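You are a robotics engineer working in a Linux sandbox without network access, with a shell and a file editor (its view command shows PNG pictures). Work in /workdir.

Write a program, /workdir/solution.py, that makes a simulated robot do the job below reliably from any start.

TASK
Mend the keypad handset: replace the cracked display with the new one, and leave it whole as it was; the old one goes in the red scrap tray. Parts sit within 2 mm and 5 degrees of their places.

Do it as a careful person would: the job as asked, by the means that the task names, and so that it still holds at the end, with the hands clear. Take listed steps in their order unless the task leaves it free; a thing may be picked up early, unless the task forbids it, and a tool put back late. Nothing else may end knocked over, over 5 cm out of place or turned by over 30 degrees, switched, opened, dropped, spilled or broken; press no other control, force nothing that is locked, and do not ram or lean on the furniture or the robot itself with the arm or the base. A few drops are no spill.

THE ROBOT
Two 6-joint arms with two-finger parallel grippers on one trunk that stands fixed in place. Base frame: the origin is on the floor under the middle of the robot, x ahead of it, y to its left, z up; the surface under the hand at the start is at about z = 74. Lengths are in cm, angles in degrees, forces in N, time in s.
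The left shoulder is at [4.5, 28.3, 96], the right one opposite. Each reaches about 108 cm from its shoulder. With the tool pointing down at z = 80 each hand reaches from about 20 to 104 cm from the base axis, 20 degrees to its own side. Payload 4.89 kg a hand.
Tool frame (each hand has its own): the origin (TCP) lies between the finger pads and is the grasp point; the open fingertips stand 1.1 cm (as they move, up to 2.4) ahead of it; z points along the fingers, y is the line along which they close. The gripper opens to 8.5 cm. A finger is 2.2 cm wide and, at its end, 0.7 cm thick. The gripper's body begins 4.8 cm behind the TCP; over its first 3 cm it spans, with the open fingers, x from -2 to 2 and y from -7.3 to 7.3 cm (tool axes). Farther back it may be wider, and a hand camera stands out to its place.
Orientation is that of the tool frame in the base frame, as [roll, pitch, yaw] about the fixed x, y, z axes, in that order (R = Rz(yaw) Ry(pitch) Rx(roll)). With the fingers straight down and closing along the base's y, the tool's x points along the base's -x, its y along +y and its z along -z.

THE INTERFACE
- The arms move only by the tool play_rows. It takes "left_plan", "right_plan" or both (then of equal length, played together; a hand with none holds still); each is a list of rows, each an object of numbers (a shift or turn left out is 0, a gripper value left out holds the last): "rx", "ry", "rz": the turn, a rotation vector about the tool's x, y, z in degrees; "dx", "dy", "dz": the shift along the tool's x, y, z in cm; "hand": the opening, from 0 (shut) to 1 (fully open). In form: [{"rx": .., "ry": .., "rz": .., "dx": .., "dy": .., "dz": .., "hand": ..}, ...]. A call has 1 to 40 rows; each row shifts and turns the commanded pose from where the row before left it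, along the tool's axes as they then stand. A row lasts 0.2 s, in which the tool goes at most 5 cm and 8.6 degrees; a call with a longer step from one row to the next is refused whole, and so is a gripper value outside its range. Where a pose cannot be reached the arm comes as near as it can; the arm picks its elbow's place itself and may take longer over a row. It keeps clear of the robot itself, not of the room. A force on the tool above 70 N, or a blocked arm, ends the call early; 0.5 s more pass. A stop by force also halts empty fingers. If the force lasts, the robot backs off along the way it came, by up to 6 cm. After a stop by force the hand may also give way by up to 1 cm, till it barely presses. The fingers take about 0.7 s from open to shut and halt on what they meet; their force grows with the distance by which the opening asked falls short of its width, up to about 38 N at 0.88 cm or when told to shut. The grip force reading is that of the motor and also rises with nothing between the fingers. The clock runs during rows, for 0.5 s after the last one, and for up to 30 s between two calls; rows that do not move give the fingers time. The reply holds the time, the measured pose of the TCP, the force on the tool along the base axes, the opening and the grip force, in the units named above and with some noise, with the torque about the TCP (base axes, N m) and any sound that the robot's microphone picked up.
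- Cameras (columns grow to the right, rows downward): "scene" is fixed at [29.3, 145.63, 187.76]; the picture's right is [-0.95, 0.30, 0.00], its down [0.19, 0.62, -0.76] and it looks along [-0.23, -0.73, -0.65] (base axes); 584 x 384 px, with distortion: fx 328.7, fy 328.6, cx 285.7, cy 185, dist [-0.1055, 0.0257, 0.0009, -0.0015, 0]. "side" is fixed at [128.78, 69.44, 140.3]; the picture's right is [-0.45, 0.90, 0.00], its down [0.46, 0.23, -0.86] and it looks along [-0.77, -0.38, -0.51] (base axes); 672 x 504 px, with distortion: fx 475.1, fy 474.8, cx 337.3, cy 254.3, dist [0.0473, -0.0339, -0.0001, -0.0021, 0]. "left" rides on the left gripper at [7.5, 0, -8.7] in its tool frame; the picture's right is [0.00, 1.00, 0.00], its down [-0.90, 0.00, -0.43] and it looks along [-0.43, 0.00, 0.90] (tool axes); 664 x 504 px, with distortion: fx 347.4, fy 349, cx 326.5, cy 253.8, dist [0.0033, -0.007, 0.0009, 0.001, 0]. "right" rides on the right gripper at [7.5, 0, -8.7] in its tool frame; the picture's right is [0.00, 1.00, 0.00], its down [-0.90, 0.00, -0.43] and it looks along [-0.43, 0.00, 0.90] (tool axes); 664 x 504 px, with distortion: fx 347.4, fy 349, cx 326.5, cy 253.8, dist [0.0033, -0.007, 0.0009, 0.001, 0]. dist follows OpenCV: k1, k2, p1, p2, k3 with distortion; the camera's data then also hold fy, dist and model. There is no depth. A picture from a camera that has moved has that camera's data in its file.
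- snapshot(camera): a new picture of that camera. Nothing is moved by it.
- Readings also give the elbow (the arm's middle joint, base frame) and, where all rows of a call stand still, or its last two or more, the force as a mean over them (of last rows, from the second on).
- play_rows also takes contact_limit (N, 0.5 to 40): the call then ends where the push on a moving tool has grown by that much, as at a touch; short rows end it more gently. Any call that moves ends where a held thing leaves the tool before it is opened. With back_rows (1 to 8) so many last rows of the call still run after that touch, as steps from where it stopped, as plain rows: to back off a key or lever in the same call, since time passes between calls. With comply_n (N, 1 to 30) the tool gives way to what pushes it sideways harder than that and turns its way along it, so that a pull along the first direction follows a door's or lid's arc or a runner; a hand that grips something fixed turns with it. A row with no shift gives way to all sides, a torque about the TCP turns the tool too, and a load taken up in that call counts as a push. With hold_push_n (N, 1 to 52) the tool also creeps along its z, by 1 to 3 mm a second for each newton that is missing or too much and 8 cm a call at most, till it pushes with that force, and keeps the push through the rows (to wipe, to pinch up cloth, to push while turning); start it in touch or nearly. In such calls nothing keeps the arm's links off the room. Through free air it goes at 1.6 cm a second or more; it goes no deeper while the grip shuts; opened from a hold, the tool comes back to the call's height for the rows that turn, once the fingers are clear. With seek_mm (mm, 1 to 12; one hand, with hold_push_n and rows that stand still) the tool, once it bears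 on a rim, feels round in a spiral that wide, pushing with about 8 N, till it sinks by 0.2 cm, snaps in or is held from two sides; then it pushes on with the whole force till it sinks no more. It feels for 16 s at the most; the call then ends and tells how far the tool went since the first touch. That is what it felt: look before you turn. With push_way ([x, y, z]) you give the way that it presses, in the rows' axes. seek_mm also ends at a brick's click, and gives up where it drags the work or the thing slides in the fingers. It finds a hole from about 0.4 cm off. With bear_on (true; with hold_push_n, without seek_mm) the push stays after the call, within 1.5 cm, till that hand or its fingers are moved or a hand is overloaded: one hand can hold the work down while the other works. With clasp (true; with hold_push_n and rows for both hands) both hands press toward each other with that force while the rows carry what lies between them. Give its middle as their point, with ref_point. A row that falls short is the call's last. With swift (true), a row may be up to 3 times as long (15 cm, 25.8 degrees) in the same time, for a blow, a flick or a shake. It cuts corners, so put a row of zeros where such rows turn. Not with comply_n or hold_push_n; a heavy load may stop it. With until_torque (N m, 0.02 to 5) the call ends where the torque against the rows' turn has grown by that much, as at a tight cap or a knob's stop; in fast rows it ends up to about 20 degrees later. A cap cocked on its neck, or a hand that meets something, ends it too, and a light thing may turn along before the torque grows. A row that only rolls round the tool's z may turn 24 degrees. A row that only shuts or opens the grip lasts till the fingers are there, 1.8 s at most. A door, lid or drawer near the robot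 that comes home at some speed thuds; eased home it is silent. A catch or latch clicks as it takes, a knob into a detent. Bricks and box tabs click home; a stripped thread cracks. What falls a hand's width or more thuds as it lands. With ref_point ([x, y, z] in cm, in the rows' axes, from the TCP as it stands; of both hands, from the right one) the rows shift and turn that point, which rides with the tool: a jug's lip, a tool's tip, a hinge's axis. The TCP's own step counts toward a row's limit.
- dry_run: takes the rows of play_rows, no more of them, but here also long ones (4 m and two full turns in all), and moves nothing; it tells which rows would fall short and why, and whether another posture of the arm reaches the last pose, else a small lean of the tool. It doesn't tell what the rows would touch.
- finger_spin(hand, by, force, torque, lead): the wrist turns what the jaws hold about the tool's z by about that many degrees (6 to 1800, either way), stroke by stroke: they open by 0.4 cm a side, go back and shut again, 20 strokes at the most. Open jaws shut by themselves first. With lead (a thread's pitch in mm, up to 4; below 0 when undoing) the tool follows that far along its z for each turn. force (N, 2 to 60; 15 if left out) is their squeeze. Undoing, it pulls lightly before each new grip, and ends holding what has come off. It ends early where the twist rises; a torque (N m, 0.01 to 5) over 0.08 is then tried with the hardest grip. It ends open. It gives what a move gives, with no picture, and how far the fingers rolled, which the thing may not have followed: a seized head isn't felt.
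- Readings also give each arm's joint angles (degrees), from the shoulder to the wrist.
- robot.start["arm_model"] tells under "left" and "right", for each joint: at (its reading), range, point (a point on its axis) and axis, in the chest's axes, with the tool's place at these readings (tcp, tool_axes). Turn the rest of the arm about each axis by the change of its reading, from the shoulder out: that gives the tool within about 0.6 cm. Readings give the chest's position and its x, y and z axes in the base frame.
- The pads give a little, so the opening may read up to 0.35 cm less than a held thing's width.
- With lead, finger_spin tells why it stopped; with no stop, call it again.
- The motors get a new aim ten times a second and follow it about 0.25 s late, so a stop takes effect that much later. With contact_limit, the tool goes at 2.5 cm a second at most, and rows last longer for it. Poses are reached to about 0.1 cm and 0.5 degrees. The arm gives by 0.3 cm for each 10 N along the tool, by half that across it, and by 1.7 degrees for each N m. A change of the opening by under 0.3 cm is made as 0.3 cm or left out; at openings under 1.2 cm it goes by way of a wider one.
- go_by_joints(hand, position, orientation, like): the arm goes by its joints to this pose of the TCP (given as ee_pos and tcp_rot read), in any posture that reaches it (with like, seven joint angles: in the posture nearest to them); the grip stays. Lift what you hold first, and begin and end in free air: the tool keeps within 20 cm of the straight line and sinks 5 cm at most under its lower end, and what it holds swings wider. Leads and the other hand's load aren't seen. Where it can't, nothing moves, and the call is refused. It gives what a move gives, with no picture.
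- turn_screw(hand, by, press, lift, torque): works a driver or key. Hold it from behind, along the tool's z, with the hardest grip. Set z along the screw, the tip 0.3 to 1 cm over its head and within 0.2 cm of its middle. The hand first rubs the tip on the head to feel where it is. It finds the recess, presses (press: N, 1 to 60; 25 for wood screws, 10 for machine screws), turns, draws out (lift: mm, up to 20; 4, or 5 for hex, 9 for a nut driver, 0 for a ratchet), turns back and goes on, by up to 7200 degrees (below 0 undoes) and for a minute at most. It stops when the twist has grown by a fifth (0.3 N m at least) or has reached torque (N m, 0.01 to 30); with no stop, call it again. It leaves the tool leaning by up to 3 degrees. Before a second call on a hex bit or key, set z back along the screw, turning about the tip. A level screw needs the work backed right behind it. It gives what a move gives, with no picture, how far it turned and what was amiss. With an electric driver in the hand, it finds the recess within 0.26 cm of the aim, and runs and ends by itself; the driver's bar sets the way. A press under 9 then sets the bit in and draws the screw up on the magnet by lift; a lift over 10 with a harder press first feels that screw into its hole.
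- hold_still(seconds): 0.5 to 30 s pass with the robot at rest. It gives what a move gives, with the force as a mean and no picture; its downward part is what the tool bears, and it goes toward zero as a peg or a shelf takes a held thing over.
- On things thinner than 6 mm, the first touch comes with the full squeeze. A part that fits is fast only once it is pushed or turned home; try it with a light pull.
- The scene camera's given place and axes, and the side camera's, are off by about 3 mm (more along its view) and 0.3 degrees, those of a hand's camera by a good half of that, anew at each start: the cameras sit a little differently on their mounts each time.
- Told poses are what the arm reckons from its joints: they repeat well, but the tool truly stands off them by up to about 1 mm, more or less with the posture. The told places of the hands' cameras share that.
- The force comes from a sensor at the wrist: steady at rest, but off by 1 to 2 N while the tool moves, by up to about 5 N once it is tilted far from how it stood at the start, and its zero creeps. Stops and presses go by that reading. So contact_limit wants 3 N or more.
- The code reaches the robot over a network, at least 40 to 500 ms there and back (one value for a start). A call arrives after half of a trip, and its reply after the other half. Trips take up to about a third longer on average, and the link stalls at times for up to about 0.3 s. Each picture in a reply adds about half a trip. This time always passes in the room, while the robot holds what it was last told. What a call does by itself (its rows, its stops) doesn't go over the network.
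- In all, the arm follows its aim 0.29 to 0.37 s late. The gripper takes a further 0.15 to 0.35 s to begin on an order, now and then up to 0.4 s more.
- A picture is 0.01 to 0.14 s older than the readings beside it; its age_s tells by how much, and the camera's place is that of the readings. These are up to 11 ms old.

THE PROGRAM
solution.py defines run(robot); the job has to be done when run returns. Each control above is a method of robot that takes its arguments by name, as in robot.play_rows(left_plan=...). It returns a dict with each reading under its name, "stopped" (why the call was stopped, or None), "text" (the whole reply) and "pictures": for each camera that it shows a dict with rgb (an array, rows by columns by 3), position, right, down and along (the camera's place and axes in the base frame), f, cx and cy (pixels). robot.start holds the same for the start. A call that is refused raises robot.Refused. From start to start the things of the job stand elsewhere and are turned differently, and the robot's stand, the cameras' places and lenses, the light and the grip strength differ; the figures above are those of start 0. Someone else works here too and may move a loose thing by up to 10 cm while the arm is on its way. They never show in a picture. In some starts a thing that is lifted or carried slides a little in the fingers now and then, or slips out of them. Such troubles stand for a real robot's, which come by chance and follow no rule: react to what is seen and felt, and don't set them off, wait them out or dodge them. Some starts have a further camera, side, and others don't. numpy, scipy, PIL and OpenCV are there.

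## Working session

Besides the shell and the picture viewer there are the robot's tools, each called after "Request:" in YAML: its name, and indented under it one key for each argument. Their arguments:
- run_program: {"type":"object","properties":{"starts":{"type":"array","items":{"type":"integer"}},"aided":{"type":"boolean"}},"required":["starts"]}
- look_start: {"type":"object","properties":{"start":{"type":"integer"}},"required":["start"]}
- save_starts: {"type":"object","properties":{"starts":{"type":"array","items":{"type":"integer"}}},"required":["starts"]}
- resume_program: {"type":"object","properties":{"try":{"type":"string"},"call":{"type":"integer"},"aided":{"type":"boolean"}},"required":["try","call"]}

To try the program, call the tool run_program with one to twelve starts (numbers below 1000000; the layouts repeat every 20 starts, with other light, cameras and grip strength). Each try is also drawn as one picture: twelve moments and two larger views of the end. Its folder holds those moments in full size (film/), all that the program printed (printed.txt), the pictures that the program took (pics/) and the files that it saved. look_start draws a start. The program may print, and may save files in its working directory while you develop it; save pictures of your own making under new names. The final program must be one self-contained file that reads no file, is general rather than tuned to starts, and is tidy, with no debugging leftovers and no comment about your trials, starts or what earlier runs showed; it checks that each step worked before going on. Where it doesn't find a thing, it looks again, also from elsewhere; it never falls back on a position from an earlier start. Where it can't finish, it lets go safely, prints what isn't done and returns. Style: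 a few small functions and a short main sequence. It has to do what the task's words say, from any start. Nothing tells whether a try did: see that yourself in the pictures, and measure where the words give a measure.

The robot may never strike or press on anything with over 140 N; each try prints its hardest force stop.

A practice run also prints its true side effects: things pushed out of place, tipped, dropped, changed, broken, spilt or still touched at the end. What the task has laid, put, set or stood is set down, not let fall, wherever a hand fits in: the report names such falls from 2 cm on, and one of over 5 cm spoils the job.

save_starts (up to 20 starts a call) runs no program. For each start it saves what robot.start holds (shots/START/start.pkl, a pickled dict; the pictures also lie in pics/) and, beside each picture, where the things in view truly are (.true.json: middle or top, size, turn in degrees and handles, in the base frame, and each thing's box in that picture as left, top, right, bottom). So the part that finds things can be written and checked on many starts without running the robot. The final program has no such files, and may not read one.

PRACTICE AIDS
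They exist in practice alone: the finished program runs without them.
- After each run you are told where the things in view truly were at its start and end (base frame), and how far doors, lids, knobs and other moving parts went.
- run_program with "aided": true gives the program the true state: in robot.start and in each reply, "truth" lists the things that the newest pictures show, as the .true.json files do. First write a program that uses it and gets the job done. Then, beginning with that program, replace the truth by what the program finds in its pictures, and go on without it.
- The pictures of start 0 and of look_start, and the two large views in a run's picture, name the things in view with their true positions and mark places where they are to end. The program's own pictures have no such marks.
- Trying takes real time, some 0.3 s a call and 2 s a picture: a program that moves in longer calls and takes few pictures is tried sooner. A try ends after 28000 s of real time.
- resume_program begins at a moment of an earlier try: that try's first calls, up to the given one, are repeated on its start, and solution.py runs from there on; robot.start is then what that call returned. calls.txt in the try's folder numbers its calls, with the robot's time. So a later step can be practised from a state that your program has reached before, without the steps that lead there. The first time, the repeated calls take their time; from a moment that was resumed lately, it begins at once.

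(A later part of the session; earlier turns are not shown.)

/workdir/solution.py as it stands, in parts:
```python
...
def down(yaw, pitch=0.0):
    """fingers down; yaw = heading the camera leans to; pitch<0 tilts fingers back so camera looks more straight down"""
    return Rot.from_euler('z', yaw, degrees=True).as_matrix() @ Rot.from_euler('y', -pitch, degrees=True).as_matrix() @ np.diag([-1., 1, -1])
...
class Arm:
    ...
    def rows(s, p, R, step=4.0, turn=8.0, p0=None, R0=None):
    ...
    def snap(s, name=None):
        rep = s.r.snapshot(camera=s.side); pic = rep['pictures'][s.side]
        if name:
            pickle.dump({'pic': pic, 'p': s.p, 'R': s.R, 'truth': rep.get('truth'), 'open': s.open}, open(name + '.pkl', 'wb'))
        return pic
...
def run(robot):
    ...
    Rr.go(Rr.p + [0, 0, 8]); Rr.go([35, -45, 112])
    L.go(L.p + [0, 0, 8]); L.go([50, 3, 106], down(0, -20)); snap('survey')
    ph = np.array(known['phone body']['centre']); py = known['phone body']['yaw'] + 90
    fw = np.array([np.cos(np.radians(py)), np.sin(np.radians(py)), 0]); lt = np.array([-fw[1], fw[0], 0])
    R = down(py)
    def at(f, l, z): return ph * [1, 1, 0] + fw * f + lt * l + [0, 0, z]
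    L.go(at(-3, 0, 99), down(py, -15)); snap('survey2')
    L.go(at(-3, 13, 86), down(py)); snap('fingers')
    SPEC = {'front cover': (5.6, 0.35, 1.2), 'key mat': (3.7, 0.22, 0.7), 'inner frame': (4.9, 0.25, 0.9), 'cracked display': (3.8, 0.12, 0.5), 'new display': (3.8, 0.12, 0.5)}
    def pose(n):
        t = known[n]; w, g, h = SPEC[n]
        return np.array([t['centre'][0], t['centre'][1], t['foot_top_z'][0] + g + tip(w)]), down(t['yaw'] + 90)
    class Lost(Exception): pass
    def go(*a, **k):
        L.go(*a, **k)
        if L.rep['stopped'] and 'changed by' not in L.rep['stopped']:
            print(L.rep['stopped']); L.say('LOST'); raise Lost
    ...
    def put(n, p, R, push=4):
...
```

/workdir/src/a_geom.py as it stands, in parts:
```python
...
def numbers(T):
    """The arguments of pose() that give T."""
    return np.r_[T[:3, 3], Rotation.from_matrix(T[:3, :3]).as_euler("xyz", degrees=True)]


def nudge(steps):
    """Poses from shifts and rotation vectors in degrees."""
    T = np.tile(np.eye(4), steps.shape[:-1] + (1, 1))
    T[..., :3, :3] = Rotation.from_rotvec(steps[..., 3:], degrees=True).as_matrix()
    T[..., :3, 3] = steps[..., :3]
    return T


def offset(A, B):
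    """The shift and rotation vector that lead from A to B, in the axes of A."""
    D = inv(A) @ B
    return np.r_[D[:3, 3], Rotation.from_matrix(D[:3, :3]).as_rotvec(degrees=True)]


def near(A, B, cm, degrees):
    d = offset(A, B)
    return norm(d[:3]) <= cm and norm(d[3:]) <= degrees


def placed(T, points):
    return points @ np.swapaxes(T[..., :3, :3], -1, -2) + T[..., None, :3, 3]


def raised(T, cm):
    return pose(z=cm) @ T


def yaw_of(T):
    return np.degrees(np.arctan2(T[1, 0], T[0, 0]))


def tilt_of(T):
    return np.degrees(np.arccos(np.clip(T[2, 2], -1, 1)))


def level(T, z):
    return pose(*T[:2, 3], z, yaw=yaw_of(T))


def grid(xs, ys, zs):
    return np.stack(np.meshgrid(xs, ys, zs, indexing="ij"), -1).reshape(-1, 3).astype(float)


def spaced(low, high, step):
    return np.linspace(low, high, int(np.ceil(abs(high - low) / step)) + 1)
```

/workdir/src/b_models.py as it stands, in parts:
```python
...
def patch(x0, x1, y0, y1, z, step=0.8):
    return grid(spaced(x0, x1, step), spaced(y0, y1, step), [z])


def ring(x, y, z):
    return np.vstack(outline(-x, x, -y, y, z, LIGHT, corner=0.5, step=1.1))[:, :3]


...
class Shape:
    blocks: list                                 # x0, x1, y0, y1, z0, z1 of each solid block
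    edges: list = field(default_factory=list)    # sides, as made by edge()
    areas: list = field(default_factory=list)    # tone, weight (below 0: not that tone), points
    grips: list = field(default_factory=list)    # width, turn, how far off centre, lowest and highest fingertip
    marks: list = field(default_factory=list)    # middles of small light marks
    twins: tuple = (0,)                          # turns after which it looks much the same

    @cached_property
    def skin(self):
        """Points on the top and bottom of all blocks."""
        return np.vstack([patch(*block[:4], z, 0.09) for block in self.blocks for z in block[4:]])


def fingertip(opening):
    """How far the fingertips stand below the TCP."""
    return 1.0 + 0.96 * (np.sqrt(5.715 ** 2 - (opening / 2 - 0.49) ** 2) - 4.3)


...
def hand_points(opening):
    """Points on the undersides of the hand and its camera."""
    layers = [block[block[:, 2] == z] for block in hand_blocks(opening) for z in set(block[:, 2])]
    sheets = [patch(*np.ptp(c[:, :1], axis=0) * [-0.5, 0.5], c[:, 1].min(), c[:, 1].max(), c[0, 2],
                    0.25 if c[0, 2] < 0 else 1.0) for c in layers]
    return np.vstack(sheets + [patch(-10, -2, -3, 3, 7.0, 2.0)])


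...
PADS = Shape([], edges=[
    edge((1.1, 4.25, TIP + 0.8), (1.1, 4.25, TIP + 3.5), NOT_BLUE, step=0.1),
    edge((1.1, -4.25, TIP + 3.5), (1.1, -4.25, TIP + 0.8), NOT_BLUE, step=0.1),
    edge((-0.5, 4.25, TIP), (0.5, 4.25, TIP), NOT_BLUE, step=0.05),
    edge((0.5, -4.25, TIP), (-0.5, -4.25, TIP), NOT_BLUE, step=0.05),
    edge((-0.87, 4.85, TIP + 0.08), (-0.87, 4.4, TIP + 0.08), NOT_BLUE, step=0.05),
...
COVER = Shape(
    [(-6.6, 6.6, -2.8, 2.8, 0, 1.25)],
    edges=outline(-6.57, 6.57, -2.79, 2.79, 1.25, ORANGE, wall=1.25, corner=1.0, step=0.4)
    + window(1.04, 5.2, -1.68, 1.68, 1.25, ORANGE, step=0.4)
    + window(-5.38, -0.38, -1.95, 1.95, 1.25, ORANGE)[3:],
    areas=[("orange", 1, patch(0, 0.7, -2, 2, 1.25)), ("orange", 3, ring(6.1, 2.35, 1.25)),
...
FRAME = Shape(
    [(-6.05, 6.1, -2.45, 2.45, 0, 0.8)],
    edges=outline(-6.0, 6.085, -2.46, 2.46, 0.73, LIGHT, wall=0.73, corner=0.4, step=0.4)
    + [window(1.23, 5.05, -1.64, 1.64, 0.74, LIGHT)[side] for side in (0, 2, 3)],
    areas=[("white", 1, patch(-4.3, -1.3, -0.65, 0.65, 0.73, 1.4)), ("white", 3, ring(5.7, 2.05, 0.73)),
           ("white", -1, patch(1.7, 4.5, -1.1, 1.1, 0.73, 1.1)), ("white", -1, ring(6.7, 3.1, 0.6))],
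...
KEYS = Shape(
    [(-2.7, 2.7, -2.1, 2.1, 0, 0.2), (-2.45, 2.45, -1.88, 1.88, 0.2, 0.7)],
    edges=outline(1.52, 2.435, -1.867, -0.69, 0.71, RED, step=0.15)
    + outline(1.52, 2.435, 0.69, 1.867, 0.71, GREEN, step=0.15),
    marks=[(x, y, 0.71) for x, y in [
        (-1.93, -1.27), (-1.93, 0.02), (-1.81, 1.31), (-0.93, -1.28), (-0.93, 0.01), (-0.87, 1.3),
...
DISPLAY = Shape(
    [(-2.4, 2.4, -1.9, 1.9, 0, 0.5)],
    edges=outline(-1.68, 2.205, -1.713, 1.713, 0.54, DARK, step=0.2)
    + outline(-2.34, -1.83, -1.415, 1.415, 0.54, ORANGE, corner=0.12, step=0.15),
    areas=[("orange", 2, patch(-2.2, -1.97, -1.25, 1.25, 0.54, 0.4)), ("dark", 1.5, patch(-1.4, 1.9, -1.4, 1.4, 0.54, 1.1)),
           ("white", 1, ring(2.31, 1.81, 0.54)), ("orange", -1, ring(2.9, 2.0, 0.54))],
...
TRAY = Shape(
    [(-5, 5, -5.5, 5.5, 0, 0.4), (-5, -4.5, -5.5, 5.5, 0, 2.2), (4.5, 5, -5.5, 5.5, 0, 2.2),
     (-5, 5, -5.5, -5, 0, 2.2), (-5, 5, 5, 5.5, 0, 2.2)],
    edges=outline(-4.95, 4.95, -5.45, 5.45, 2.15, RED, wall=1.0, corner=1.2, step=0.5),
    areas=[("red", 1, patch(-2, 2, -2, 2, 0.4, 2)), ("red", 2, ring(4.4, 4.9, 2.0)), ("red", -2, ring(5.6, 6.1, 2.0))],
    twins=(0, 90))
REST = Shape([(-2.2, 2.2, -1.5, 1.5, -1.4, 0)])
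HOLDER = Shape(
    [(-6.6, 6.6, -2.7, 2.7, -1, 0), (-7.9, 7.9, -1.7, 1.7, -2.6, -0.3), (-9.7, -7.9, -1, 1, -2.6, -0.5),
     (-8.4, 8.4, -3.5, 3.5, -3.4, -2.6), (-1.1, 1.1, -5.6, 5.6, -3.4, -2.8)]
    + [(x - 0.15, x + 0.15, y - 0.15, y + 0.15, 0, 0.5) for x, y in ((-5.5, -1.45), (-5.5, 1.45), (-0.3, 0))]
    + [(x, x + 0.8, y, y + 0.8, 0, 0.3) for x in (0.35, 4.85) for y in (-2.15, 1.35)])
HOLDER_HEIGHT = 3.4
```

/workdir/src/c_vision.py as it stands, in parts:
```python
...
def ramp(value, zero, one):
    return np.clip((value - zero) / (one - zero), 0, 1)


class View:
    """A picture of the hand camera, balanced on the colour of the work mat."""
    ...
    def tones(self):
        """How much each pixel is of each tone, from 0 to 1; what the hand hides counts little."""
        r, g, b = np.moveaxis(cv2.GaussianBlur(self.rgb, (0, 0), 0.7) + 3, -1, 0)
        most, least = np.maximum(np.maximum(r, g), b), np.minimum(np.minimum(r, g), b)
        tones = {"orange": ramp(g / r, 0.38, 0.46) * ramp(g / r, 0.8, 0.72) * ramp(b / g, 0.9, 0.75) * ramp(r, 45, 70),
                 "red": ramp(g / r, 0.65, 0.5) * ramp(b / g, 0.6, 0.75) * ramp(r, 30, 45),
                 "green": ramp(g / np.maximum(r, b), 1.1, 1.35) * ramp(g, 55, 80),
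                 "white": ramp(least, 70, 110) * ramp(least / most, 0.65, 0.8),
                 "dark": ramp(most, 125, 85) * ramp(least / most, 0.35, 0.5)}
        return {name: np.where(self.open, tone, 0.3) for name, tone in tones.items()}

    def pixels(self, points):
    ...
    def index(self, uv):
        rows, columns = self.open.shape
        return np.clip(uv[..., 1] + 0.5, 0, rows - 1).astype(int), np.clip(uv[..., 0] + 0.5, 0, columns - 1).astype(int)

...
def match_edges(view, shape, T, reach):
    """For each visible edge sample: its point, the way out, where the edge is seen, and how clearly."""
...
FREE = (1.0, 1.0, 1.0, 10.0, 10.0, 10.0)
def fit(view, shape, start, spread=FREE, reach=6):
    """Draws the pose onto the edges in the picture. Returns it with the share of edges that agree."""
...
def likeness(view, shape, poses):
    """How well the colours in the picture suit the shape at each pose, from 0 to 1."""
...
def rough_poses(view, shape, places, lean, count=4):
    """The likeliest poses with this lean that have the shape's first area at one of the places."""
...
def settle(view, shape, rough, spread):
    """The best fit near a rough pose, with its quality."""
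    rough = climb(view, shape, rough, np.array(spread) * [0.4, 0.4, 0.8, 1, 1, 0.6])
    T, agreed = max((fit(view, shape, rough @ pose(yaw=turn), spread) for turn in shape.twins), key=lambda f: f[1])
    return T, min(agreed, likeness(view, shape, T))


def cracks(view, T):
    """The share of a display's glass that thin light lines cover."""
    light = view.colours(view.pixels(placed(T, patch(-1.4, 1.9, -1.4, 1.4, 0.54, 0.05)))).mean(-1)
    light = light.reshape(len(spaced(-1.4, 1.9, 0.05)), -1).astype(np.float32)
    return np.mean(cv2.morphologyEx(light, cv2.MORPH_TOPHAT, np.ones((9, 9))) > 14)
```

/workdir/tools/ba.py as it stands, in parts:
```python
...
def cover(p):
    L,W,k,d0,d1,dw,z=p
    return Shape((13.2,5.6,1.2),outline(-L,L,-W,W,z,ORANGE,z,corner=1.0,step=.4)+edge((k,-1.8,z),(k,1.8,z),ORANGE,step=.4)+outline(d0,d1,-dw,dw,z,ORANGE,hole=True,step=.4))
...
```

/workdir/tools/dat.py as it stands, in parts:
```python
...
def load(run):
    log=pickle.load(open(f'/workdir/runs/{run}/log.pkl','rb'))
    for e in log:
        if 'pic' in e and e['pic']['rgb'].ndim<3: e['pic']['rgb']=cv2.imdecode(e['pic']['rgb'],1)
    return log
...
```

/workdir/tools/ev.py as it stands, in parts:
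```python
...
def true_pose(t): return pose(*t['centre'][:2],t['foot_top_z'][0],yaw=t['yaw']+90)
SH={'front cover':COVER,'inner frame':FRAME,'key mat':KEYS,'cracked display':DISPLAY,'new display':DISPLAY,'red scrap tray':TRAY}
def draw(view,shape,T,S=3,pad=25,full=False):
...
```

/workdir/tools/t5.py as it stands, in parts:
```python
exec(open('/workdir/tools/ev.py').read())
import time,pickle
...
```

```bash
cd /workdir; python - <<'E'
s=open('/workdir/src/b_models.py').read()
s=s.replace('''areas=[("red", 1, patch(-2, 2, -2, 2, 0.4, 2)), ("red", 2, ring(4.4, 4.9, 2.0)), ("red", -2, ring(5.6, 6.1, 2.0))],''',
'''areas=[("red", 0.5, patch(-3.8, -3.8, -3, 3, 0.4)), ("red", 2, ring(4.4, 4.9, 2.0)), ("red", -2, ring(5.6, 6.1, 2.0))],''')
open('/workdir/src/b_models.py','w').write(s)
s=open('/workdir/src/c_vision.py').read()
s=s.replace('''                 "white": ramp(least''','''                 "blue": ramp(b / r, 1.6, 2.0) * ramp(b / g, 1.05, 1.15) * ramp(b, 60, 80),
                 "white": ramp(least''')
open('/workdir/src/c_vision.py','w').write(s)
E
cat > src/d_arm.py <<'E'

# ------------------------------------------------------------------ the arm

TOOL_AXES = np.diag([-1.0, 1, -1, 1])
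FULL_OPENING = 8.5
TOUCH = 4


class Mishap(Exception):
    """A step went wrong in a way that another try may mend."""


class Unfinished(Exception):
    """The job can't be finished."""


def camera_pose(picture):
    T = pose(*picture["position"])
    T[:3, :3] = Rotation.from_matrix(np.c_[picture["right"], picture["down"], picture["along"]]).as_matrix()
    return T


class Arm:
    def __init__(self, robot, side):
        self.robot, self.side = robot, side
        self.shoulder = np.array([4.5, 28.3 if side == "left" else -28.3])
        self.read(robot.start)
        self.aim = self.pose
        self.told_mount = self.mount = inv(self.pose) @ camera_pose(robot.start["pictures"][side])

    def read(self, reply):
        self.pose = pose(*reply[f"{self.side}_ee_pos"], *reply[f"{self.side}_tcp_rot"]) @ TOOL_AXES
        self.opening = reply[f"{self.side}_opening"]
        self.push = reply[f"{self.side}_wrist_force"][2]
        self.snapped = "snap" in reply["text"]

    def play(self, rows, **options):
        """Plays rows. Returns whether a touch ended them; any other stop is a mishap."""
        reply = self.robot.play_rows(**{f"{self.side}_plan": rows}, **options)
        self.read(reply)
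        stopped = reply["stopped"]
        if stopped:
            self.aim = self.pose
            if "contact_limit" not in options or "changed by" not in stopped:
                raise Mishap(stopped)
        return bool(stopped)

    def follow(self, poses, **options):
        """Goes through the poses, one row each. Returns whether it touched something."""
        for first in range(0, len(poses), 40):
            leg = [self.aim] + poses[first:first + 40]
            steps = [offset(a @ TOOL_AXES, b @ TOOL_AXES).tolist() for a, b in zip(leg, leg[1:])]
            self.aim = leg[-1]
            if self.play([dict(zip(("dx", "dy", "dz", "rx", "ry", "rz"), step)) for step in steps], **options):
                return True
        if not near(self.pose, self.aim, 2.0, 5):
            self.aim = self.pose
            raise Mishap("the arm fell short of its aim")
        return False

    def bearing(self, T):
        """The direction from the shoulder to a pose."""
        return np.degrees(np.arctan2(*(T[:2, 3] - self.shoulder)[::-1]))

    def twist(self, T):
        """How far the wrist is turned from its middle at a hand pose."""
        return (yaw_of(T) - self.bearing(T) + 180) % 360 - 180

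    def reaches(self, T):
        return abs(self.twist(T)) < 150

    def line(self, start, goal, step):
        """Poses from start to goal that don't turn the wrist through its stop."""
        a, b = (np.r_[numbers(T)[:5], self.bearing(T) + self.twist(T)] for T in (start, goal))
        count = int(max(norm(b[:3] - a[:3]) / step, np.abs(b[3:] - a[3:]).sum() / 8)) + 1
        return [pose(*n) for n in np.linspace(a, b, count + 1)[1:]]

    def go(self, *goals, step=3.5, **options):
        legs = zip((self.aim,) + goals, goals)
        return self.follow([T for a, b in legs for T in self.line(a, b, step)], **options)

    def feel(self, goal, step=0.3):
        return self.go(goal, step=step, contact_limit=TOUCH)

    def steer(self, seen, wanted, step=0.3):
        """Moves gently, so that what rides with the hand comes from where it is seen to where it is wanted."""
        return self.feel(wanted @ inv(seen) @ self.aim, step)

    def travel(self, goal, height):
        """Goes up, across at this height or more, and down."""
        height = max(height, self.aim[2, 3], goal[2, 3])
        self.go(raised(self.aim, height - self.aim[2, 3]), raised(goal, height - goal[2, 3]), goal)

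    def open_to(self, cm):
        self.play([{"hand": float(np.clip(cm / FULL_OPENING, 0, 1))}])

    def look(self, masked=True):
        picture = self.robot.snapshot(camera=self.side)["pictures"][self.side]
        hand = camera_pose(picture) @ inv(self.told_mount)
        return View(picture, hand @ self.mount, hand, self.opening if masked else None)

    def calibrate(self, views):
        """Finds where the camera truly sits on the hand, from pictures that show the open pads."""
        fits = [(fit(view.unmasked(), PADS, view.hand, (0.5, 0.5, 0.5, 1e-3, 1e-3, 1e-3), 9), view) for view in views]
        (hand, agreed), view = max(fits, key=lambda f: f[0][1])
        if agreed < 0.7:
            raise Unfinished("the camera doesn't show the fingers clearly")
        self.mount = inv(hand) @ view.camera

E
python - <<'E'
s=open('/workdir/src/d_arm.py').read()
s=s.replace("def look(self, masked=True):","def look(self):").replace("self.opening if masked else None","self.opening")
open('/workdir/src/d_arm.py','w').write(s)
s=open('/workdir/src/c_vision.py').read()
s=s.replace('''    @cached_property
    def tones''','''    def unmasked(self):
        return View(self.lens, self.camera, self.hand, None)

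    @cached_property
    def tones''')
open('/workdir/src/c_vision.py','w').write(s)
E
cat > src/e_bench.py <<'E'

# ------------------------------------------------------------------ the bench

@dataclass(eq=False)
class Thing:
    name: str
    shape: Shape
    along: float = 0.0          # where it sits in the phone, lengthwise
    above: float = 0.0          # and upwards
    cracked: bool = None
    pose: np.ndarray = None     # where it was last seen
    seat: np.ndarray = None     # its place in the phone
    spot: np.ndarray = None     # where it waits on the mat


class Relief:
    """A height map of shapes at their poses, grown sideways by a margin."""
    CELL, HALF = 0.1, 450

    def __init__(self, centre, floor, shapes, margin):
        self.centre = centre
        self.heights = np.full((2 * self.HALF, 2 * self.HALF), floor, np.float32)
        for shape, T in shapes:
            points = placed(T, shape.skin)
            np.maximum.at(self.heights, self.cells(points), points[:, 2].astype(np.float32))
        size = 2 * round(margin / self.CELL) + 1
        self.heights = cv2.dilate(self.heights, cv2.getStructuringElement(cv2.MORPH_ELLIPSE, (size, size)))

    def cells(self, points):
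        cells = np.clip((points[..., :2] - self.centre) / self.CELL + self.HALF, 0, 2 * self.HALF - 1).astype(int)
        return cells[..., 0], cells[..., 1]

    def gap(self, points):
        """How far the points could sink before one of them touches."""
        return np.min(points[..., 2] - self.heights[self.cells(points)], -1)


def footprint(shape, ends, sides):
    x, y = np.abs(shape.skin[:, :2]).max(0)
    return patch(-x - ends, x + ends, -y - sides, y + sides, 0, 0.6)


class Bench:
    """What is known of the things on the work mat."""

    def __init__(self):
        self.cover = Thing("front cover", COVER)
        self.keys = Thing("key mat", KEYS, along=-2.85, above=0.7)
        self.frame = Thing("inner frame", FRAME, along=-0.05)
        self.old = Thing("cracked display", DISPLAY, along=3.0, cracked=True)
        self.new = Thing("new display", DISPLAY, along=3.0, cracked=False)
        self.parts = [self.cover, self.keys, self.frame, self.old, self.new]
        self.tray, self.holder = Thing("scrap tray", TRAY), Thing("holder", HOLDER)
        self.things = self.parts + [self.tray, self.holder]
        self.overviews = []

    def set_phone(self, T):
        """Takes the pose of the closed phone, and with it the seats of its parts."""
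        self.phone = self.holder.pose = level(T, T[2, 3])
        self.floor = T[2, 3] - HOLDER_HEIGHT
        for part in self.parts:
            part.seat = self.phone @ pose(part.along, 0, part.above)
            if part is not self.new:
                part.pose = part.seat

    def relief(self, without, margin, spots=False):
        others = [thing for thing in self.things if thing is not without]
        shapes = [(thing.shape, thing.pose) for thing in others if thing.pose is not None]
        shapes += [(thing.shape, thing.spot) for thing in others if spots and thing.spot is not None]
        return Relief(self.phone[:2, 3], self.floor, shapes, margin)

    def places(self):
        """Points in the space where a loose thing may lie."""
        return placed(self.phone, grid(spaced(-30, 14, 0.35), spaced(-32, 32, 0.35), [-2.7, -0.9, 0.9]))

    def is_seated(self, part, high=0.12):
        d = offset(part.seat, part.pose)
        return norm(d[:2]) < 0.15 and -0.25 < d[2] < high and norm(d[3:5]) < 1.5 and abs(d[5]) < 2.5

    def lies_clear(self, part):
        """Whether the part lies flat on the mat with room around it."""
        around = placed(level(part.pose, self.floor), footprint(part.shape, 0.3, 1.2))
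        return tilt_of(part.pose) < 3 and part.pose[2, 3] < self.floor + 0.3 and self.relief(part, 0.1).gap(around) > -0.1

    def is_in_tray(self, part):
        corners = placed(inv(self.tray.pose) @ part.pose, part.shape.skin)
        return np.all(np.abs(corners[:, :2]) < [5.0, 5.5]) and corners[:, 2].max() < 2.0

    def free_spot(self, part, wish, turn=0):
        """The free piece of mat nearest to a pose, away from the paths of the displays."""
        spots = self.phone @ nudge(np.array([[x, y, -HOLDER_HEIGHT, 0, 0, turn]
                                             for x, y in product(range(-24, 7), range(-24, 25))], float))
        cost = norm(spots[:, :2, 3] - wish[:2, 3], axis=1)
        for end in (self.tray.pose, self.new.pose):
            path = np.linspace(self.new.seat[:2, 3], end[:2, 3], 12)[4:]
            cost += 2 * np.maximum(0, 9 - norm(spots[:, None, :2, 3] - path, axis=2).min(1))
        relief = self.relief(part, 0.3, spots=True)
        for room in (2.7, 1.8):
            around = placed(spots, footprint(part.shape, room / 2, room))
            blue = np.max([view.tones["blue"][view.index(view.pixels(around))] for view in self.overviews], 0)
            free = (relief.gap(around) > -0.1) & (np.mean(blue > 0.5, 1) > 0.995)
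            if free.any():
                return spots[np.argmin(np.where(free, cost, np.inf))]
        raise Unfinished(f"there is no free place for the {part.name}")

E
cat > src/f_job.py <<'E'

# ------------------------------------------------------------------ finding things

SURVEY_HEIGHT = 106
SURVEY_PLACES = [(50, 3, 0), (60, 5, -30), (50, 22, 0), (50, -14, -30), (38, 5, 0)]
OVERVIEWS = [(-3, 0, 0), (-12, 12, 0), (-12, -12, 0), (2, 12, 30), (2, -12, -30), (-14, 0, 60), (-14, 0, -60)]
LEANS = [(0, 0), (35, 0), (-35, 0), (0, 35), (0, -35)]
UPRIGHT = (1.0, 1.0, 1.0, 0.5, 0.5, 10.0)
CONVINCING = 0.72


class Finder:
    def __init__(self, arm, bench):
        self.arm, self.bench = arm, bench

    @property
    def safe_height(self):
        return self.bench.floor + 9.5

    def look_from(self, T):
        self.arm.travel(T, self.safe_height)
        return self.arm.look()

    def overview(self, x, y, turn):
        return self.bench.phone @ pose(x, y, 20, 0, 15, turn)

    def find_phone(self):
        for x, y, yaw in SURVEY_PLACES:
            self.arm.travel(pose(x, y, SURVEY_HEIGHT, 0, 20, yaw), SURVEY_HEIGHT + 6)
            view = self.arm.look()
            places = grid(spaced(x - 30, x + 35, 0.4), spaced(y - 35, y + 35, 0.4), [75, 79, 83])
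            for rough in rough_poses(view, COVER, places, (0, 0)):
                T, quality = settle(view, COVER, rough, (1, 1, 3, 0.5, 0.5, 10))
                around = view.pixels(placed(T, ring(11, 7, -HOLDER_HEIGHT)))
                if quality > CONVINCING and view.tones["blue"][view.index(around)].mean() > 0.45:
                    return T
        raise Unfinished("the phone isn't to be seen")

    def survey(self):
        """Finds the phone, the new display and the tray, and a place on the mat for each part."""
        bench = self.bench
        bench.set_phone(self.find_phone())
        views = [self.look_from(self.overview(*where)) for where in OVERVIEWS[:3]]
        self.arm.calibrate(views)
        bench.overviews = [View(view.lens, view.hand @ self.arm.mount, view.hand, FULL_OPENING) for view in views]
        for thing in (bench.tray, bench.new):
            thing.pose = self.sight(bench.overviews[0], thing)
            self.find(thing)
        bench.things.append(Thing("display rest", REST, pose=bench.new.pose))
        self.find(bench.cover)
        bench.set_phone(bench.cover.pose)
        for part in (bench.frame, bench.keys, bench.cover):
            part.spot = bench.free_spot(part, part.seat)

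    def is_plausible(self, view, thing, T, quality):
        slack = 0.06 * norm(view.camera[:3, 3] - T[:3, 3])
        return (quality > CONVINCING and -slack < T[2, 3] - self.bench.floor < 7
                and (thing.cracked is None or thing.cracked == (cracks(view, T) > 0.09)))

    def track(self, view, thing, guess):
        """The thing's pose close to a guess, or None."""
        spread = UPRIGHT if thing.shape is TRAY else FREE
        T, agreed = fit(view, thing.shape, guess, spread)
        quality = min(agreed, likeness(view, thing.shape, T))
        if quality < 0.85:
            T, quality = max((T, quality), settle(view, thing.shape, guess, spread), key=lambda f: f[1])
        return T if self.is_plausible(view, thing, T, quality) else None

    def sight(self, view, thing):
        """The thing's pose anywhere in the picture, or None."""
        T = None if thing.pose is None else self.track(view, thing, thing.pose)
        if T is not None:
            return T
        leans, spread = (LEANS[:1], UPRIGHT) if thing.shape is TRAY else (LEANS, FREE)
        for lean in leans:
            fits = [settle(view, thing.shape, rough, spread)
                    for rough in rough_poses(view, thing.shape, self.bench.places(), lean)]
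            fits = [f for f in fits if self.is_plausible(view, thing, *f)]
            if fits:
                return max(fits, key=lambda f: f[1])[0]
        return None

    def over(self, T):
        """The hand pose for a close look at a thing."""
        hand = level(T, self.safe_height)
        return hand if self.arm.reaches(hand) else hand @ pose(yaw=180)

    def find(self, thing):
        """Looks for a thing, from more and more places, until a close look confirms its pose."""
        vantages = [self.overview(*where) for where in OVERVIEWS]
        if thing.pose is not None:
            vantages[:0] = [self.over(thing.pose), self.over(thing.pose) @ pose(1, 0, 4, 0, 22)]
        if self.arm.opening < FULL_OPENING - 0.3:
            self.arm.open_to(FULL_OPENING)
        for vantage in vantages:
            for _ in range(3):
                view = self.look_from(vantage)
                T = self.sight(view, thing)
                if T is None:
                    break
                thing.pose, vantage = T, self.over(T)
                if near(view.hand, vantage, 2.0, 15):
                    return
        raise Unfinished(f"the {thing.name} isn't to be seen")


# ------------------------------------------------------------------ handling parts

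@dataclass
class Grip:
    hand: np.ndarray    # the hand's pose in the part's frame
    width: float
    opening: float


class Handler:
    def __init__(self, arm, bench, finder):
        self.arm, self.bench, self.finder = arm, bench, finder
        self.held = self.width = self.in_hand = None
        self.cover_home = False

    def choose_grip(self, part):
        """The plainest grip for which the fingers find room."""
        relief, options = self.bench.relief(part, 0.1), []
        for width, turn, reach, low, high in part.shape.grips:
            for slack, back, shift, pitch in product((1.2, 0.6), (0, 180), np.linspace(-reach, reach, 9),
                                                     (0, 15, -15, 30, -30, 50, -50)):
                tips = pose(yaw=turn + back) @ pose(shift, 0, low + 0.6 * abs(np.sin(np.radians(pitch))), pitch=pitch)
                hand = tips @ pose(z=fingertip(width))
                lean = tilt_of(part.pose @ hand)
                if lean < 45 and self.arm.reaches(part.pose @ hand):
                    cost = abs(shift) + abs(pitch) / 8 + lean / 15 + (slack < 1) + 3 * bool(turn or back)
                    options.append((cost, high - low, Grip(hand, width, width + slack)))
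        points, best = {}, None
        for cost, leeway, grip in sorted(options, key=lambda option: option[0]):
            if grip.opening not in points:
                opened = hand_points(grip.opening)
                points[grip.opening] = np.r_[hand_points(grip.width), opened, opened + [0, 0, 1.0]]
            lacking = max(0.0, 0.06 - relief.gap(placed(part.pose @ grip.hand, points[grip.opening])))
            cost += 5 * lacking + 100 * max(0.0, lacking - leeway)
            if best is None or cost < best[0]:
                best = cost, Grip(inv(part.pose) @ raised(part.pose @ grip.hand, min(lacking, leeway)), grip.width, grip.opening)
        if best is None:
            raise Unfinished(f"the {part.name} lies so that the hand can't take it")
        return best[1]

    def look_at_lying(self, part):
        """Renews the pose of the part that the hand is closing in on. Returns the hand's pose."""
        view = self.arm.look()
        T = self.finder.track(view, part, part.pose)
        if T is None or not near(T, part.pose, 0.8, 8):
            raise Mishap("it isn't where it was")
        part.pose = T
        return view.hand

    def look_at_held(self):
        """Renews the pose of the held part."""
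        view = self.arm.look()
        if abs(self.arm.opening - self.width) > 0.4:
            raise Mishap("it has left the fingers")
        T = self.finder.track(view, self.held, view.hand @ self.in_hand)
        if T is None:
            raise Mishap("it isn't seen in the fingers")
        self.held.pose, self.in_hand = T, inv(view.hand) @ T

    def pick(self, part):
        arm, grip = self.arm, self.choose_grip(part)
        start = part.pose @ grip.hand @ pose(z=part.shape.skin[:, 2].max() + 0.3)
        arm.travel(raised(start, max(0.0, self.finder.safe_height - start[2, 3])), self.finder.safe_height)
        arm.open_to(grip.opening)
        if arm.feel(start, step=0.5):
            raise Mishap("something is in the fingers' way")
        arm.steer(self.look_at_lying(part), part.pose @ grip.hand)
        hand = self.look_at_lying(part)
        miss = offset(part.pose @ grip.hand, hand)
        if miss[2] > 0.25:
            raise Mishap("the fingers don't get down beside it")
        if norm(miss[:3]) > 0.08 or norm(miss[3:]) > 0.8:
            arm.steer(hand, part.pose @ grip.hand)
            hand = self.look_at_lying(part)
        self.note_seat(part)
        self.held, self.width, self.in_hand = part, grip.width, inv(hand) @ part.pose
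        fast = part is self.bench.cover and self.bench.is_seated(part, high=0.5)
        arm.open_to(grip.width - (0.9 if part is self.bench.cover else 0.7))
        if abs(arm.opening - grip.width) > 0.4:
            raise Mishap("the fingers didn't close on it")
        lay = part.pose[2, 3]
        arm.go(raised(arm.aim, 1.8 if fast else 1.0), step=0.2)
        self.look_at_held()
        if part.pose[2, 3] < lay + 0.5:
            raise Mishap("it didn't come up")

    def note_seat(self, part):
        """Takes a seat from the close look at the part that still sits in it."""
        if part.spot is not None and part.untouched and near(part.pose, part.seat, 0.15, 1.5):
            pass

    def carry(self, target):
        """Brings the held part over a target, as low as the things on the way allow."""
        arm, relief = self.arm, self.bench.relief(self.held, 0.8)
        load = placed(self.in_hand, self.held.shape.skin[::7])
        points = np.r_[load, hand_points(self.width)]
        path = [arm.aim] + arm.line(arm.aim, target @ inv(self.in_hand), 1.2)
        heights = [T[2, 3] + max(0.4 - relief.gap(placed(T, points)), self.bench.floor + 2.6 - placed(T, load)[:, 2].min())
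                   for T in path]
        path = [raised(T, z - T[2, 3]) for T, z in zip(path, maximum_filter1d(heights, 3))]
        if path[0][2, 3] > arm.aim[2, 3] + 0.1:
            arm.go(path[0], step=0.8)
        arm.go(*path[1:], step=1.5)
        self.look_at_held()

    def release(self):
        arm, self.held = self.arm, None
        arm.go(arm.pose)
        arm.open_to(max(arm.opening, self.width) + 0.8)
        arm.go(raised(arm.aim, 1.5), step=0.5)

    def set_down(self, target):
        """Lowers the held part onto a flat target and lets go. Returns False if something is in the way."""
        self.arm.steer(self.held.pose, raised(target, 0.6), step=0.5)
        self.look_at_held()
        self.arm.steer(self.held.pose, target, step=0.1)
        self.look_at_held()
        return self.held.pose[2, 3] < target[2, 3] + 0.7

    def put_aside(self, part):
        bench = self.bench
        for _ in range(4):
            wish = part.pose if part.spot is None else part.spot
            turn = next(t for t in (0, 45, -45, 90, -90) if self.arm.reaches(
                pose(*wish[:3, 3], yaw=yaw_of(bench.phone) + t) @ inv(self.in_hand)))
            spot = bench.free_spot(part, wish, turn)
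            self.carry(spot)
            if self.set_down(spot):
                return self.release()
            bench.things.append(Thing("something", part.shape, pose=part.pose))
        raise Unfinished(f"there is no free place for the {part.name}")

    def scrap(self, part):
        tray = self.bench.tray
        for _ in range(4):
            spots = [level(tray.pose, self.bench.floor + 0.4) @ pose(yaw=turn) for turn in range(0, 360, 90)]
            spot = min(spots, key=lambda T: abs(self.arm.twist(T @ inv(self.in_hand)) - self.arm.twist(self.arm.aim)))
            self.carry(spot)
            if self.tray_stays() and self.set_down(spot) and self.tray_stays():
                return self.release()
        raise Mishap("the tray keeps moving")

    def tray_stays(self):
        tray = self.bench.tray
        before, now = tray.pose, self.finder.sight(self.arm.look(), tray)
        if now is None:
            raise Mishap("the tray is gone")
        tray.pose = now
        return norm(now[:2, 3] - before[:2, 3]) < 1.0

    def suits_seat(self, part):
        """Whether the part lies in the fingers so that it can go into its seat."""
        hand = part.seat @ inv(self.in_hand)
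        points = placed(hand, np.r_[hand_points(self.width), hand_points(self.width + 0.8)])
        return (self.arm.reaches(hand) and tilt_of(hand) < 12 and norm(offset(part.seat, hand)[:2]) < 1.6
                and self.bench.relief(part, 0.1).gap(points) > -0.05)

    def align(self, part, height):
        """Brings the held part exactly over its seat."""
        wanted = raised(part.seat, height)
        for _ in range(4):
            touched = self.arm.steer(part.pose, wanted)
            self.look_at_held()
            miss = offset(wanted, part.pose)
            if touched or (norm(miss[:2]) < 0.04 and norm(miss[3:5]) < 0.8 and abs(miss[5]) < 0.35):
                return

    def seat(self, part):
        arm, is_cover = self.arm, part is self.bench.cover
        if self.suits_seat(part):
            self.carry(part.seat)
        for _ in range(3):
            if not self.suits_seat(part):
                break
            self.align(part, max(0.8, part.pose[2, 3] - part.seat[2, 3] - 0.2))
            self.align(part, 0.6)
            arm.steer(part.pose, raised(part.seat, -0.4), step=0.1)
            arm.go(raised(arm.aim, -0.15))
            self.look_at_held()
            if self.bench.is_seated(part, high=0.4 if is_cover else 0.12):
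                if is_cover:
                    self.press_home(30)
                return self.release()
            arm.go(raised(arm.pose, 1.0), step=0.3)
            self.look_at_held()
        self.put_aside(part)

    def press_home(self, most):
        """Pushes down, a little harder each time, until the cover snaps in."""
        for _ in range(14):
            self.cover_home = self.arm.snapped
            if self.cover_home or self.arm.push > most:
                return
            self.arm.go(raised(self.arm.aim, -0.15))

    def free_hand(self):
        """Sets down what the hand still holds, or else just opens it."""
        part = self.held
        if part is not None and abs(self.arm.opening - self.width) < 0.4 and self.arm.pose[2, 3] > 0:
            try:
                return self.put_aside(part)
            except Mishap:
                pass
        if part is not None:
            part.pose = self.arm.pose @ self.in_hand
        self.held = None
        self.arm.go(raised(self.arm.aim, max(0.0, self.finder.safe_height - self.arm.aim[2, 3])), step=1.0)

    def bring(self, part, arrived, put, tries):
        """Moves a part with `put` until a look shows that it has arrived."""
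        for tried in range(tries + 1):
            self.finder.find(part)
            if arrived(part) or tried == tries:
                return arrived(part)
            try:
                self.pick(part)
                put(part)
            except Mishap as mishap:
                print(f"{part.name}: {mishap}")
                self.free_hand()


# ------------------------------------------------------------------ the job

def set_aside(handler, part):
    if not handler.bring(part, handler.bench.lies_clear, handler.put_aside, tries=6):
        raise Unfinished(f"the {part.name} couldn't be laid on the mat")


def throw_out(handler, part):
    if not handler.bring(part, handler.bench.is_in_tray, handler.scrap, tries=6):
        raise Unfinished(f"the {part.name} isn't in the tray")


def assemble(handler, layers):
    """Seats the layers in order. After trouble with one, the one below is checked again."""
    layer = 0
    for _ in range(24):
        if handler.bring(layers[layer], handler.bench.is_seated, handler.seat, tries=1):
            layer += 1
            if layer == len(layers):
                return
        else:
            set_aside(handler, layers[layer])
            layer = max(0, layer - 1)
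    raise Unfinished(f"the {layers[layer].name} doesn't go into its place")


def run(robot):
    arm, bench = Arm(robot, "left"), Bench()
    finder = Finder(arm, bench)
    handler = Handler(arm, bench, finder)
    other = Arm(robot, "right")
    other.travel(pose(35, -45, SURVEY_HEIGHT + 6), other.pose[2, 3] + 8)
    try:
        finder.survey()
        for part in (bench.cover, bench.keys, bench.frame):
            set_aside(handler, part)
        throw_out(handler, bench.old)
        assemble(handler, [bench.new, bench.frame, bench.keys, bench.cover])
        print("The handset is mended.")
    except (Mishap, Unfinished) as trouble:
        print(f"Not done: {trouble}.")
        handler.free_hand()
    arm.go(raised(arm.aim, 12))
E
python - <<'E'
s=open('/workdir/src/f_job.py').read()
a=s.index('    def note_seat'); b=s.index('    def carry')
s=s[:a]+s[b:]
s=s.replace("        self.note_seat(part)\n","")
open('/workdir/src/f_job.py','w').write(s)
E
cat > tools/dev.py <<'E'


# ================= development harness (not part of the final program) =================
import pickle as _pk, sys as _sys, time as _time, traceback as _tb
np.set_printoptions(precision=2, suppress=True, linewidth=200)
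_log, _truth, _out = [], {}, open('dev.txt', 'w')
def _say(*a): print(*a, file=_out, flush=True)
def _true(name):
    t = _truth.get({'scrap tray': 'red scrap tray'}.get(name, name))
    return None if t is None else (pose(*t['centre'][:2], t['foot_top_z'][0], yaw=t['yaw'] + 90), t['tilt'])
def _stack(): return '>'.join(f.name for f in _tb.extract_stack()[:-2] if f.name[0] not in '_<' and f.filename == _stack.__code__.co_filename and f.name != 'run')
class _Spy:
    def __init__(s, r): s.r, s.start, s.n, s.t = r, r.start, 0, 0
    def __getattr__(s, k): return getattr(s.r, k)
    def snapshot(s, **k):
        rep = s.r.snapshot(**k); s.n += 1; _truth.update({t['name']: t for t in rep.get('truth', [])}); s.seen = [t['name'] for t in rep.get('truth', [])]; return rep
    def play_rows(s, **k):
        rep = s.r.play_rows(**k); s.n += 1; s.t = rep['time']
        ex = [l for l in rep['text'].split('\n') if l.startswith('heard')]
        if rep['stopped'] or ex: _say('   call', s.n, _stack(), 'F', rep['left_wrist_force'], 'z', rep['left_ee_pos'][2], 'open', rep['left_opening'], (rep['stopped'] or '')[:50], *ex)
        return rep
_look = Arm.look
def _spy_look(self):
    v = _look(self); pic = dict(v.lens); pic['rgb'] = cv2.imencode('.png', pic['rgb'], [cv2.IMWRITE_PNG_COMPRESSION, 1])[1]
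    v.no = len(_log); _log.append(dict(tag=_stack(), pic=pic, camera=v.camera, hand=v.hand, open=self.opening, truth=dict(_truth), call=self.robot.n, seen=self.robot.seen, fits=[])); return v
Arm.look = _spy_look
def _wrap(name):
    f = getattr(Finder, name)
    def _w(self, view, thing, *a):
        t0 = _time.time(); T = f(self, view, thing, *a); no = getattr(view, 'no', -1)
        if name == 'track' and 'sight' in _stack(): return T
        s = 'NONE'; tr = _true(thing.name)
        if T is not None:
            q = fit(view, thing.shape, T, (.01,) * 6, 2)[1]
            s = 'q %.2f/%.2f at %s' % (q, likeness(view, thing.shape, T), offset(self.bench.phone, T))
            if thing.seat is not None and near(thing.seat, T, 2.5, 10): s = 'q %.2f/%.2f seat %s' % (q, likeness(view, thing.shape, T), offset(thing.seat, T))
            if tr: s += ' err %s' % offset(tr[0], T)[[0, 1, 2, 5]] + (' tilt %d/%d' % (tr[1], tilt_of(T)) if tr[1] else '')
            _log[no]['fits'].append((thing.name, T))
        elif tr: s += ' true %s tilt %s' % (offset(self.bench.phone, tr[0]), tr[1])
        _say('#%d c%d' % (no, _log[no]['call']), _stack().replace('bring>', '').replace('look_at_', ''), thing.name, s, '%.1fs' % (_time.time() - t0) if _time.time() - t0 > 1 else '')
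        return T
    setattr(Finder, name, _w)
_wrap('track'); _wrap('sight')
_print = print
def print(*a, **k):
    _print(*a, **k)
    if 'file' not in k: _print('>>>>', *a, file=_out, flush=True)
_run = run
def run(robot):
    spy = _Spy(robot)
    try: _run(spy)
    finally:
        _pk.dump(_log, open('log.pkl', 'wb')); print('calls', spy.n, 'pictures', len(_log), 'time', spy.t)
E
cat > tools/build.sh <<'E'
#!/bin/bash
cd /workdir
cat src/*.py > out/final.py
if [ "$1" = final ]; then cp out/final.py solution.py; else cat out/final.py tools/dev.py "$@" > solution.py; fi
python -m py_compile solution.py && wc -l out/final.py
E
chmod +x tools/build.sh; tools/build.sh
```

```text
956 out/final.py
```

Request:
run_program:
  starts: [0]
  aided: true

```text
start 0: the program ran to its end; ended at 31 s after 17 calls; force stops 0; side effects: none; picture: runs/010_start0/film.png
truly, at the start (base frame, cm): new display middle [47.0, 4.7, 75.8], turned -105.0 degrees; inner frame middle [60.3, 4.1, 78.1], turned -135.0 degrees; key mat middle [58.3, 6.1, 78.7], turned -135.0 degrees; phone body middle [60.3, 4.0, 77.4], turned -135.0 degrees; front cover middle [60.3, 4.0, 78.2], turned -135.0 degrees; cracked display middle [62.4, 1.9, 77.9], turned -135.0 degrees; keypad scrap top [49.6, -9.1, 74.6], turned 142.0 degrees; red scrap tray middle [49.6, -9.1, 75.3], turned 142.0 degrees; display rest middle [47.0, 4.7, 74.9], turned -105.0 degrees; leaflet middle [87.2, -11.4, 87.3], turned -132.0 degrees; black charger middle [78.3, 36.3, 75.0], turned -40.0 degrees
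truly, at the end (base frame, cm): new display middle [47.0, 4.7, 75.8], turned -105.0 degrees; inner frame middle [60.3, 4.1, 78.1], turned -135.0 degrees; key mat middle [58.3, 6.1, 78.7], turned -135.0 degrees; phone body middle [60.3, 4.0, 77.4], turned -135.0 degrees; front cover middle [60.3, 4.0, 78.2], turned -135.0 degrees; cracked display middle [62.4, 1.9, 77.9], turned -135.0 degrees; keypad scrap top [49.6, -9.1, 74.6], turned 142.0 degrees; display rest middle [47.0, 4.7, 74.9], turned -105.0 degrees; red scrap tray middle [49.6, -9.1, 75.3], turned 142.0 degrees; leaflet middle [87.2, -11.4, 87.3], turned -132.0 degrees; boxed phone middle [89.0, 25.6, 74.8], turned -47.0 degrees; black charger middle [78.3, 36.3, 75.0], turned -40.0 degrees
truly, parts that move: brown mailer right inner wall turns from 90 (shut) to 0 (open) degrees: 0 at the start, 0 to 0 on the way, 0 at the end; brown mailer right wall top turns from 90 (shut) to 0 (open) degrees: 0 at the start, 0 to 0 on the way, 0 at the end
Not done: there is no free place for the front cover.
calls 17 pictures 7 time 31.4
```

```bash
cd /workdir; wc -l src/*; cat runs/010_start0/dev.txt; cat > tools/ev.py <<'E'
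import sys,glob,pickle; sys.path.insert(0,'/workdir/tools')
exec(''.join(open(f).read() for f in sorted(glob.glob('/workdir/src/*.py'))))
np.set_printoptions(precision=2,suppress=True,linewidth=170)
def load(run):
    run=glob.glob(f'/workdir/runs/{run}')[-1]
    return pickle.load(open(run+'/log.pkl','rb'))
def view_of(e,mask=True):
    pic=dict(e['pic']); pic['rgb']=cv2.imdecode(pic['rgb'],1)
    return View(pic,e['camera'],e['hand'],e['open'] if mask else 0)
def true_pose(t): return pose(*t['centre'][:2],t['foot_top_z'][0],yaw=t['yaw']+90)
SH={'front cover':COVER,'inner frame':FRAME,'key mat':KEYS,'cracked display':DISPLAY,'new display':DISPLAY,'red scrap tray':TRAY,'scrap tray':TRAY}
def draw(view,fits,S=1,crop=None,text=''):
    im=(255*(np.clip(view.rgb,0,255)/255)**.85)[...,::-1].astype(np.uint8)
    im=cv2.resize(im,None,fx=S,fy=S,interpolation=cv2.INTER_CUBIC if S>=1 else cv2.INTER_AREA)
    for shape,T in fits:
        if isinstance(shape,str): shape=SH[shape]
        points,out,seen,strength=match_edges(view,shape,T,2); uv=view.pixels(placed(T,points))
        for a,b,s in zip(uv,seen,strength):
            cv2.circle(im,tuple(((a+.5)*S*16-8).astype(int)),14,(0,255,0) if s>.5 and norm(a-b)<.8 else (0,0,255),-1,cv2.LINE_AA,4)
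    if crop is not None: c=(np.array(crop)*S).astype(int); im=im[c[1]:c[3],c[0]:c[2]].copy()
    cv2.putText(im,text,(4,14),0,0.45,(0,255,255),1)
    return im
def sheet(ims,name='/workdir/out/a.png',width=1800):
    rows=[[]]
    for im in ims:
        if sum(i.shape[1] for i in rows[-1])+im.shape[1]>width and rows[-1]: rows.append([])
        rows[-1].append(im[:,:width])
    out=[]; width=max(sum(i.shape[1] for i in r) for r in rows)
    for r in rows:
        h=max(i.shape[0] for i in r); x=np.hstack([np.pad(i,((0,h-i.shape[0]),(0,0),(0,0))) for i in r]); out.append(np.pad(x,((0,0),(0,width-x.shape[1]),(0,0))))
    cv2.imwrite(name,np.vstack(out))
E
cat > tools/show.py <<'E'
exec(open('/workdir/tools/ev.py').read())
# show.py scale run:idx,idx-idx ...
S=float(sys.argv[1]); ims=[]
for a in sys.argv[2:]:
    run,ids=a.split(':'); log=load(run)
    for p in ids.split(','):
        lo,_,hi=p.partition('~')
        for i in range(int(lo),int(hi or lo)+1):
            if i<len(log): e=log[i]; ims.append(draw(view_of(e),e['fits'],S,text=f"{run} #{i} {e['tag'][-34:]}"))
sheet(ims)
E
python tools/show.py 0.65 010_start0:0~6
```

```text
   78 src/a_geom.py
  129 src/b_models.py
  170 src/c_vision.py
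  109 src/d_arm.py
  105 src/e_bench.py
  365 src/f_job.py
  956 total
#-1 c9 survey scrap tray q 0.86/0.90 at [  1.66 -16.57  -2.91  -0.85  -0.69 -82.74] err [-0.48 -0.11  0.6   0.34] 
#4 c11 survey>find scrap tray q 0.85/1.00 at [  1.71 -16.98  -3.42  -0.94  -0.49 -82.82] err [-0.06 -0.11  0.1   0.27] 
#-1 c11 survey new display q 1.00/0.96 at [-9.85 -9.17 -2.41  1.39  1.59 30.24] err [-0.12 -0.02 -0.29  0.33] 
#5 c13 survey>find new display q 1.00/0.95 at [-9.85 -9.06 -2.15 -0.29  0.12 30.41] err [-0.06  0.07 -0.04  0.5 ] 
#6 c15 survey>find front cover q 1.00/1.00 seat [ 0.13 -0.18 -0.15  0.18  0.15  0.18] err [-0.02  0.02 -0.04  0.26] 
>>>> Not done: there is no free place for the front cover.
>>>> calls 17 pictures 7 time 31.4
```

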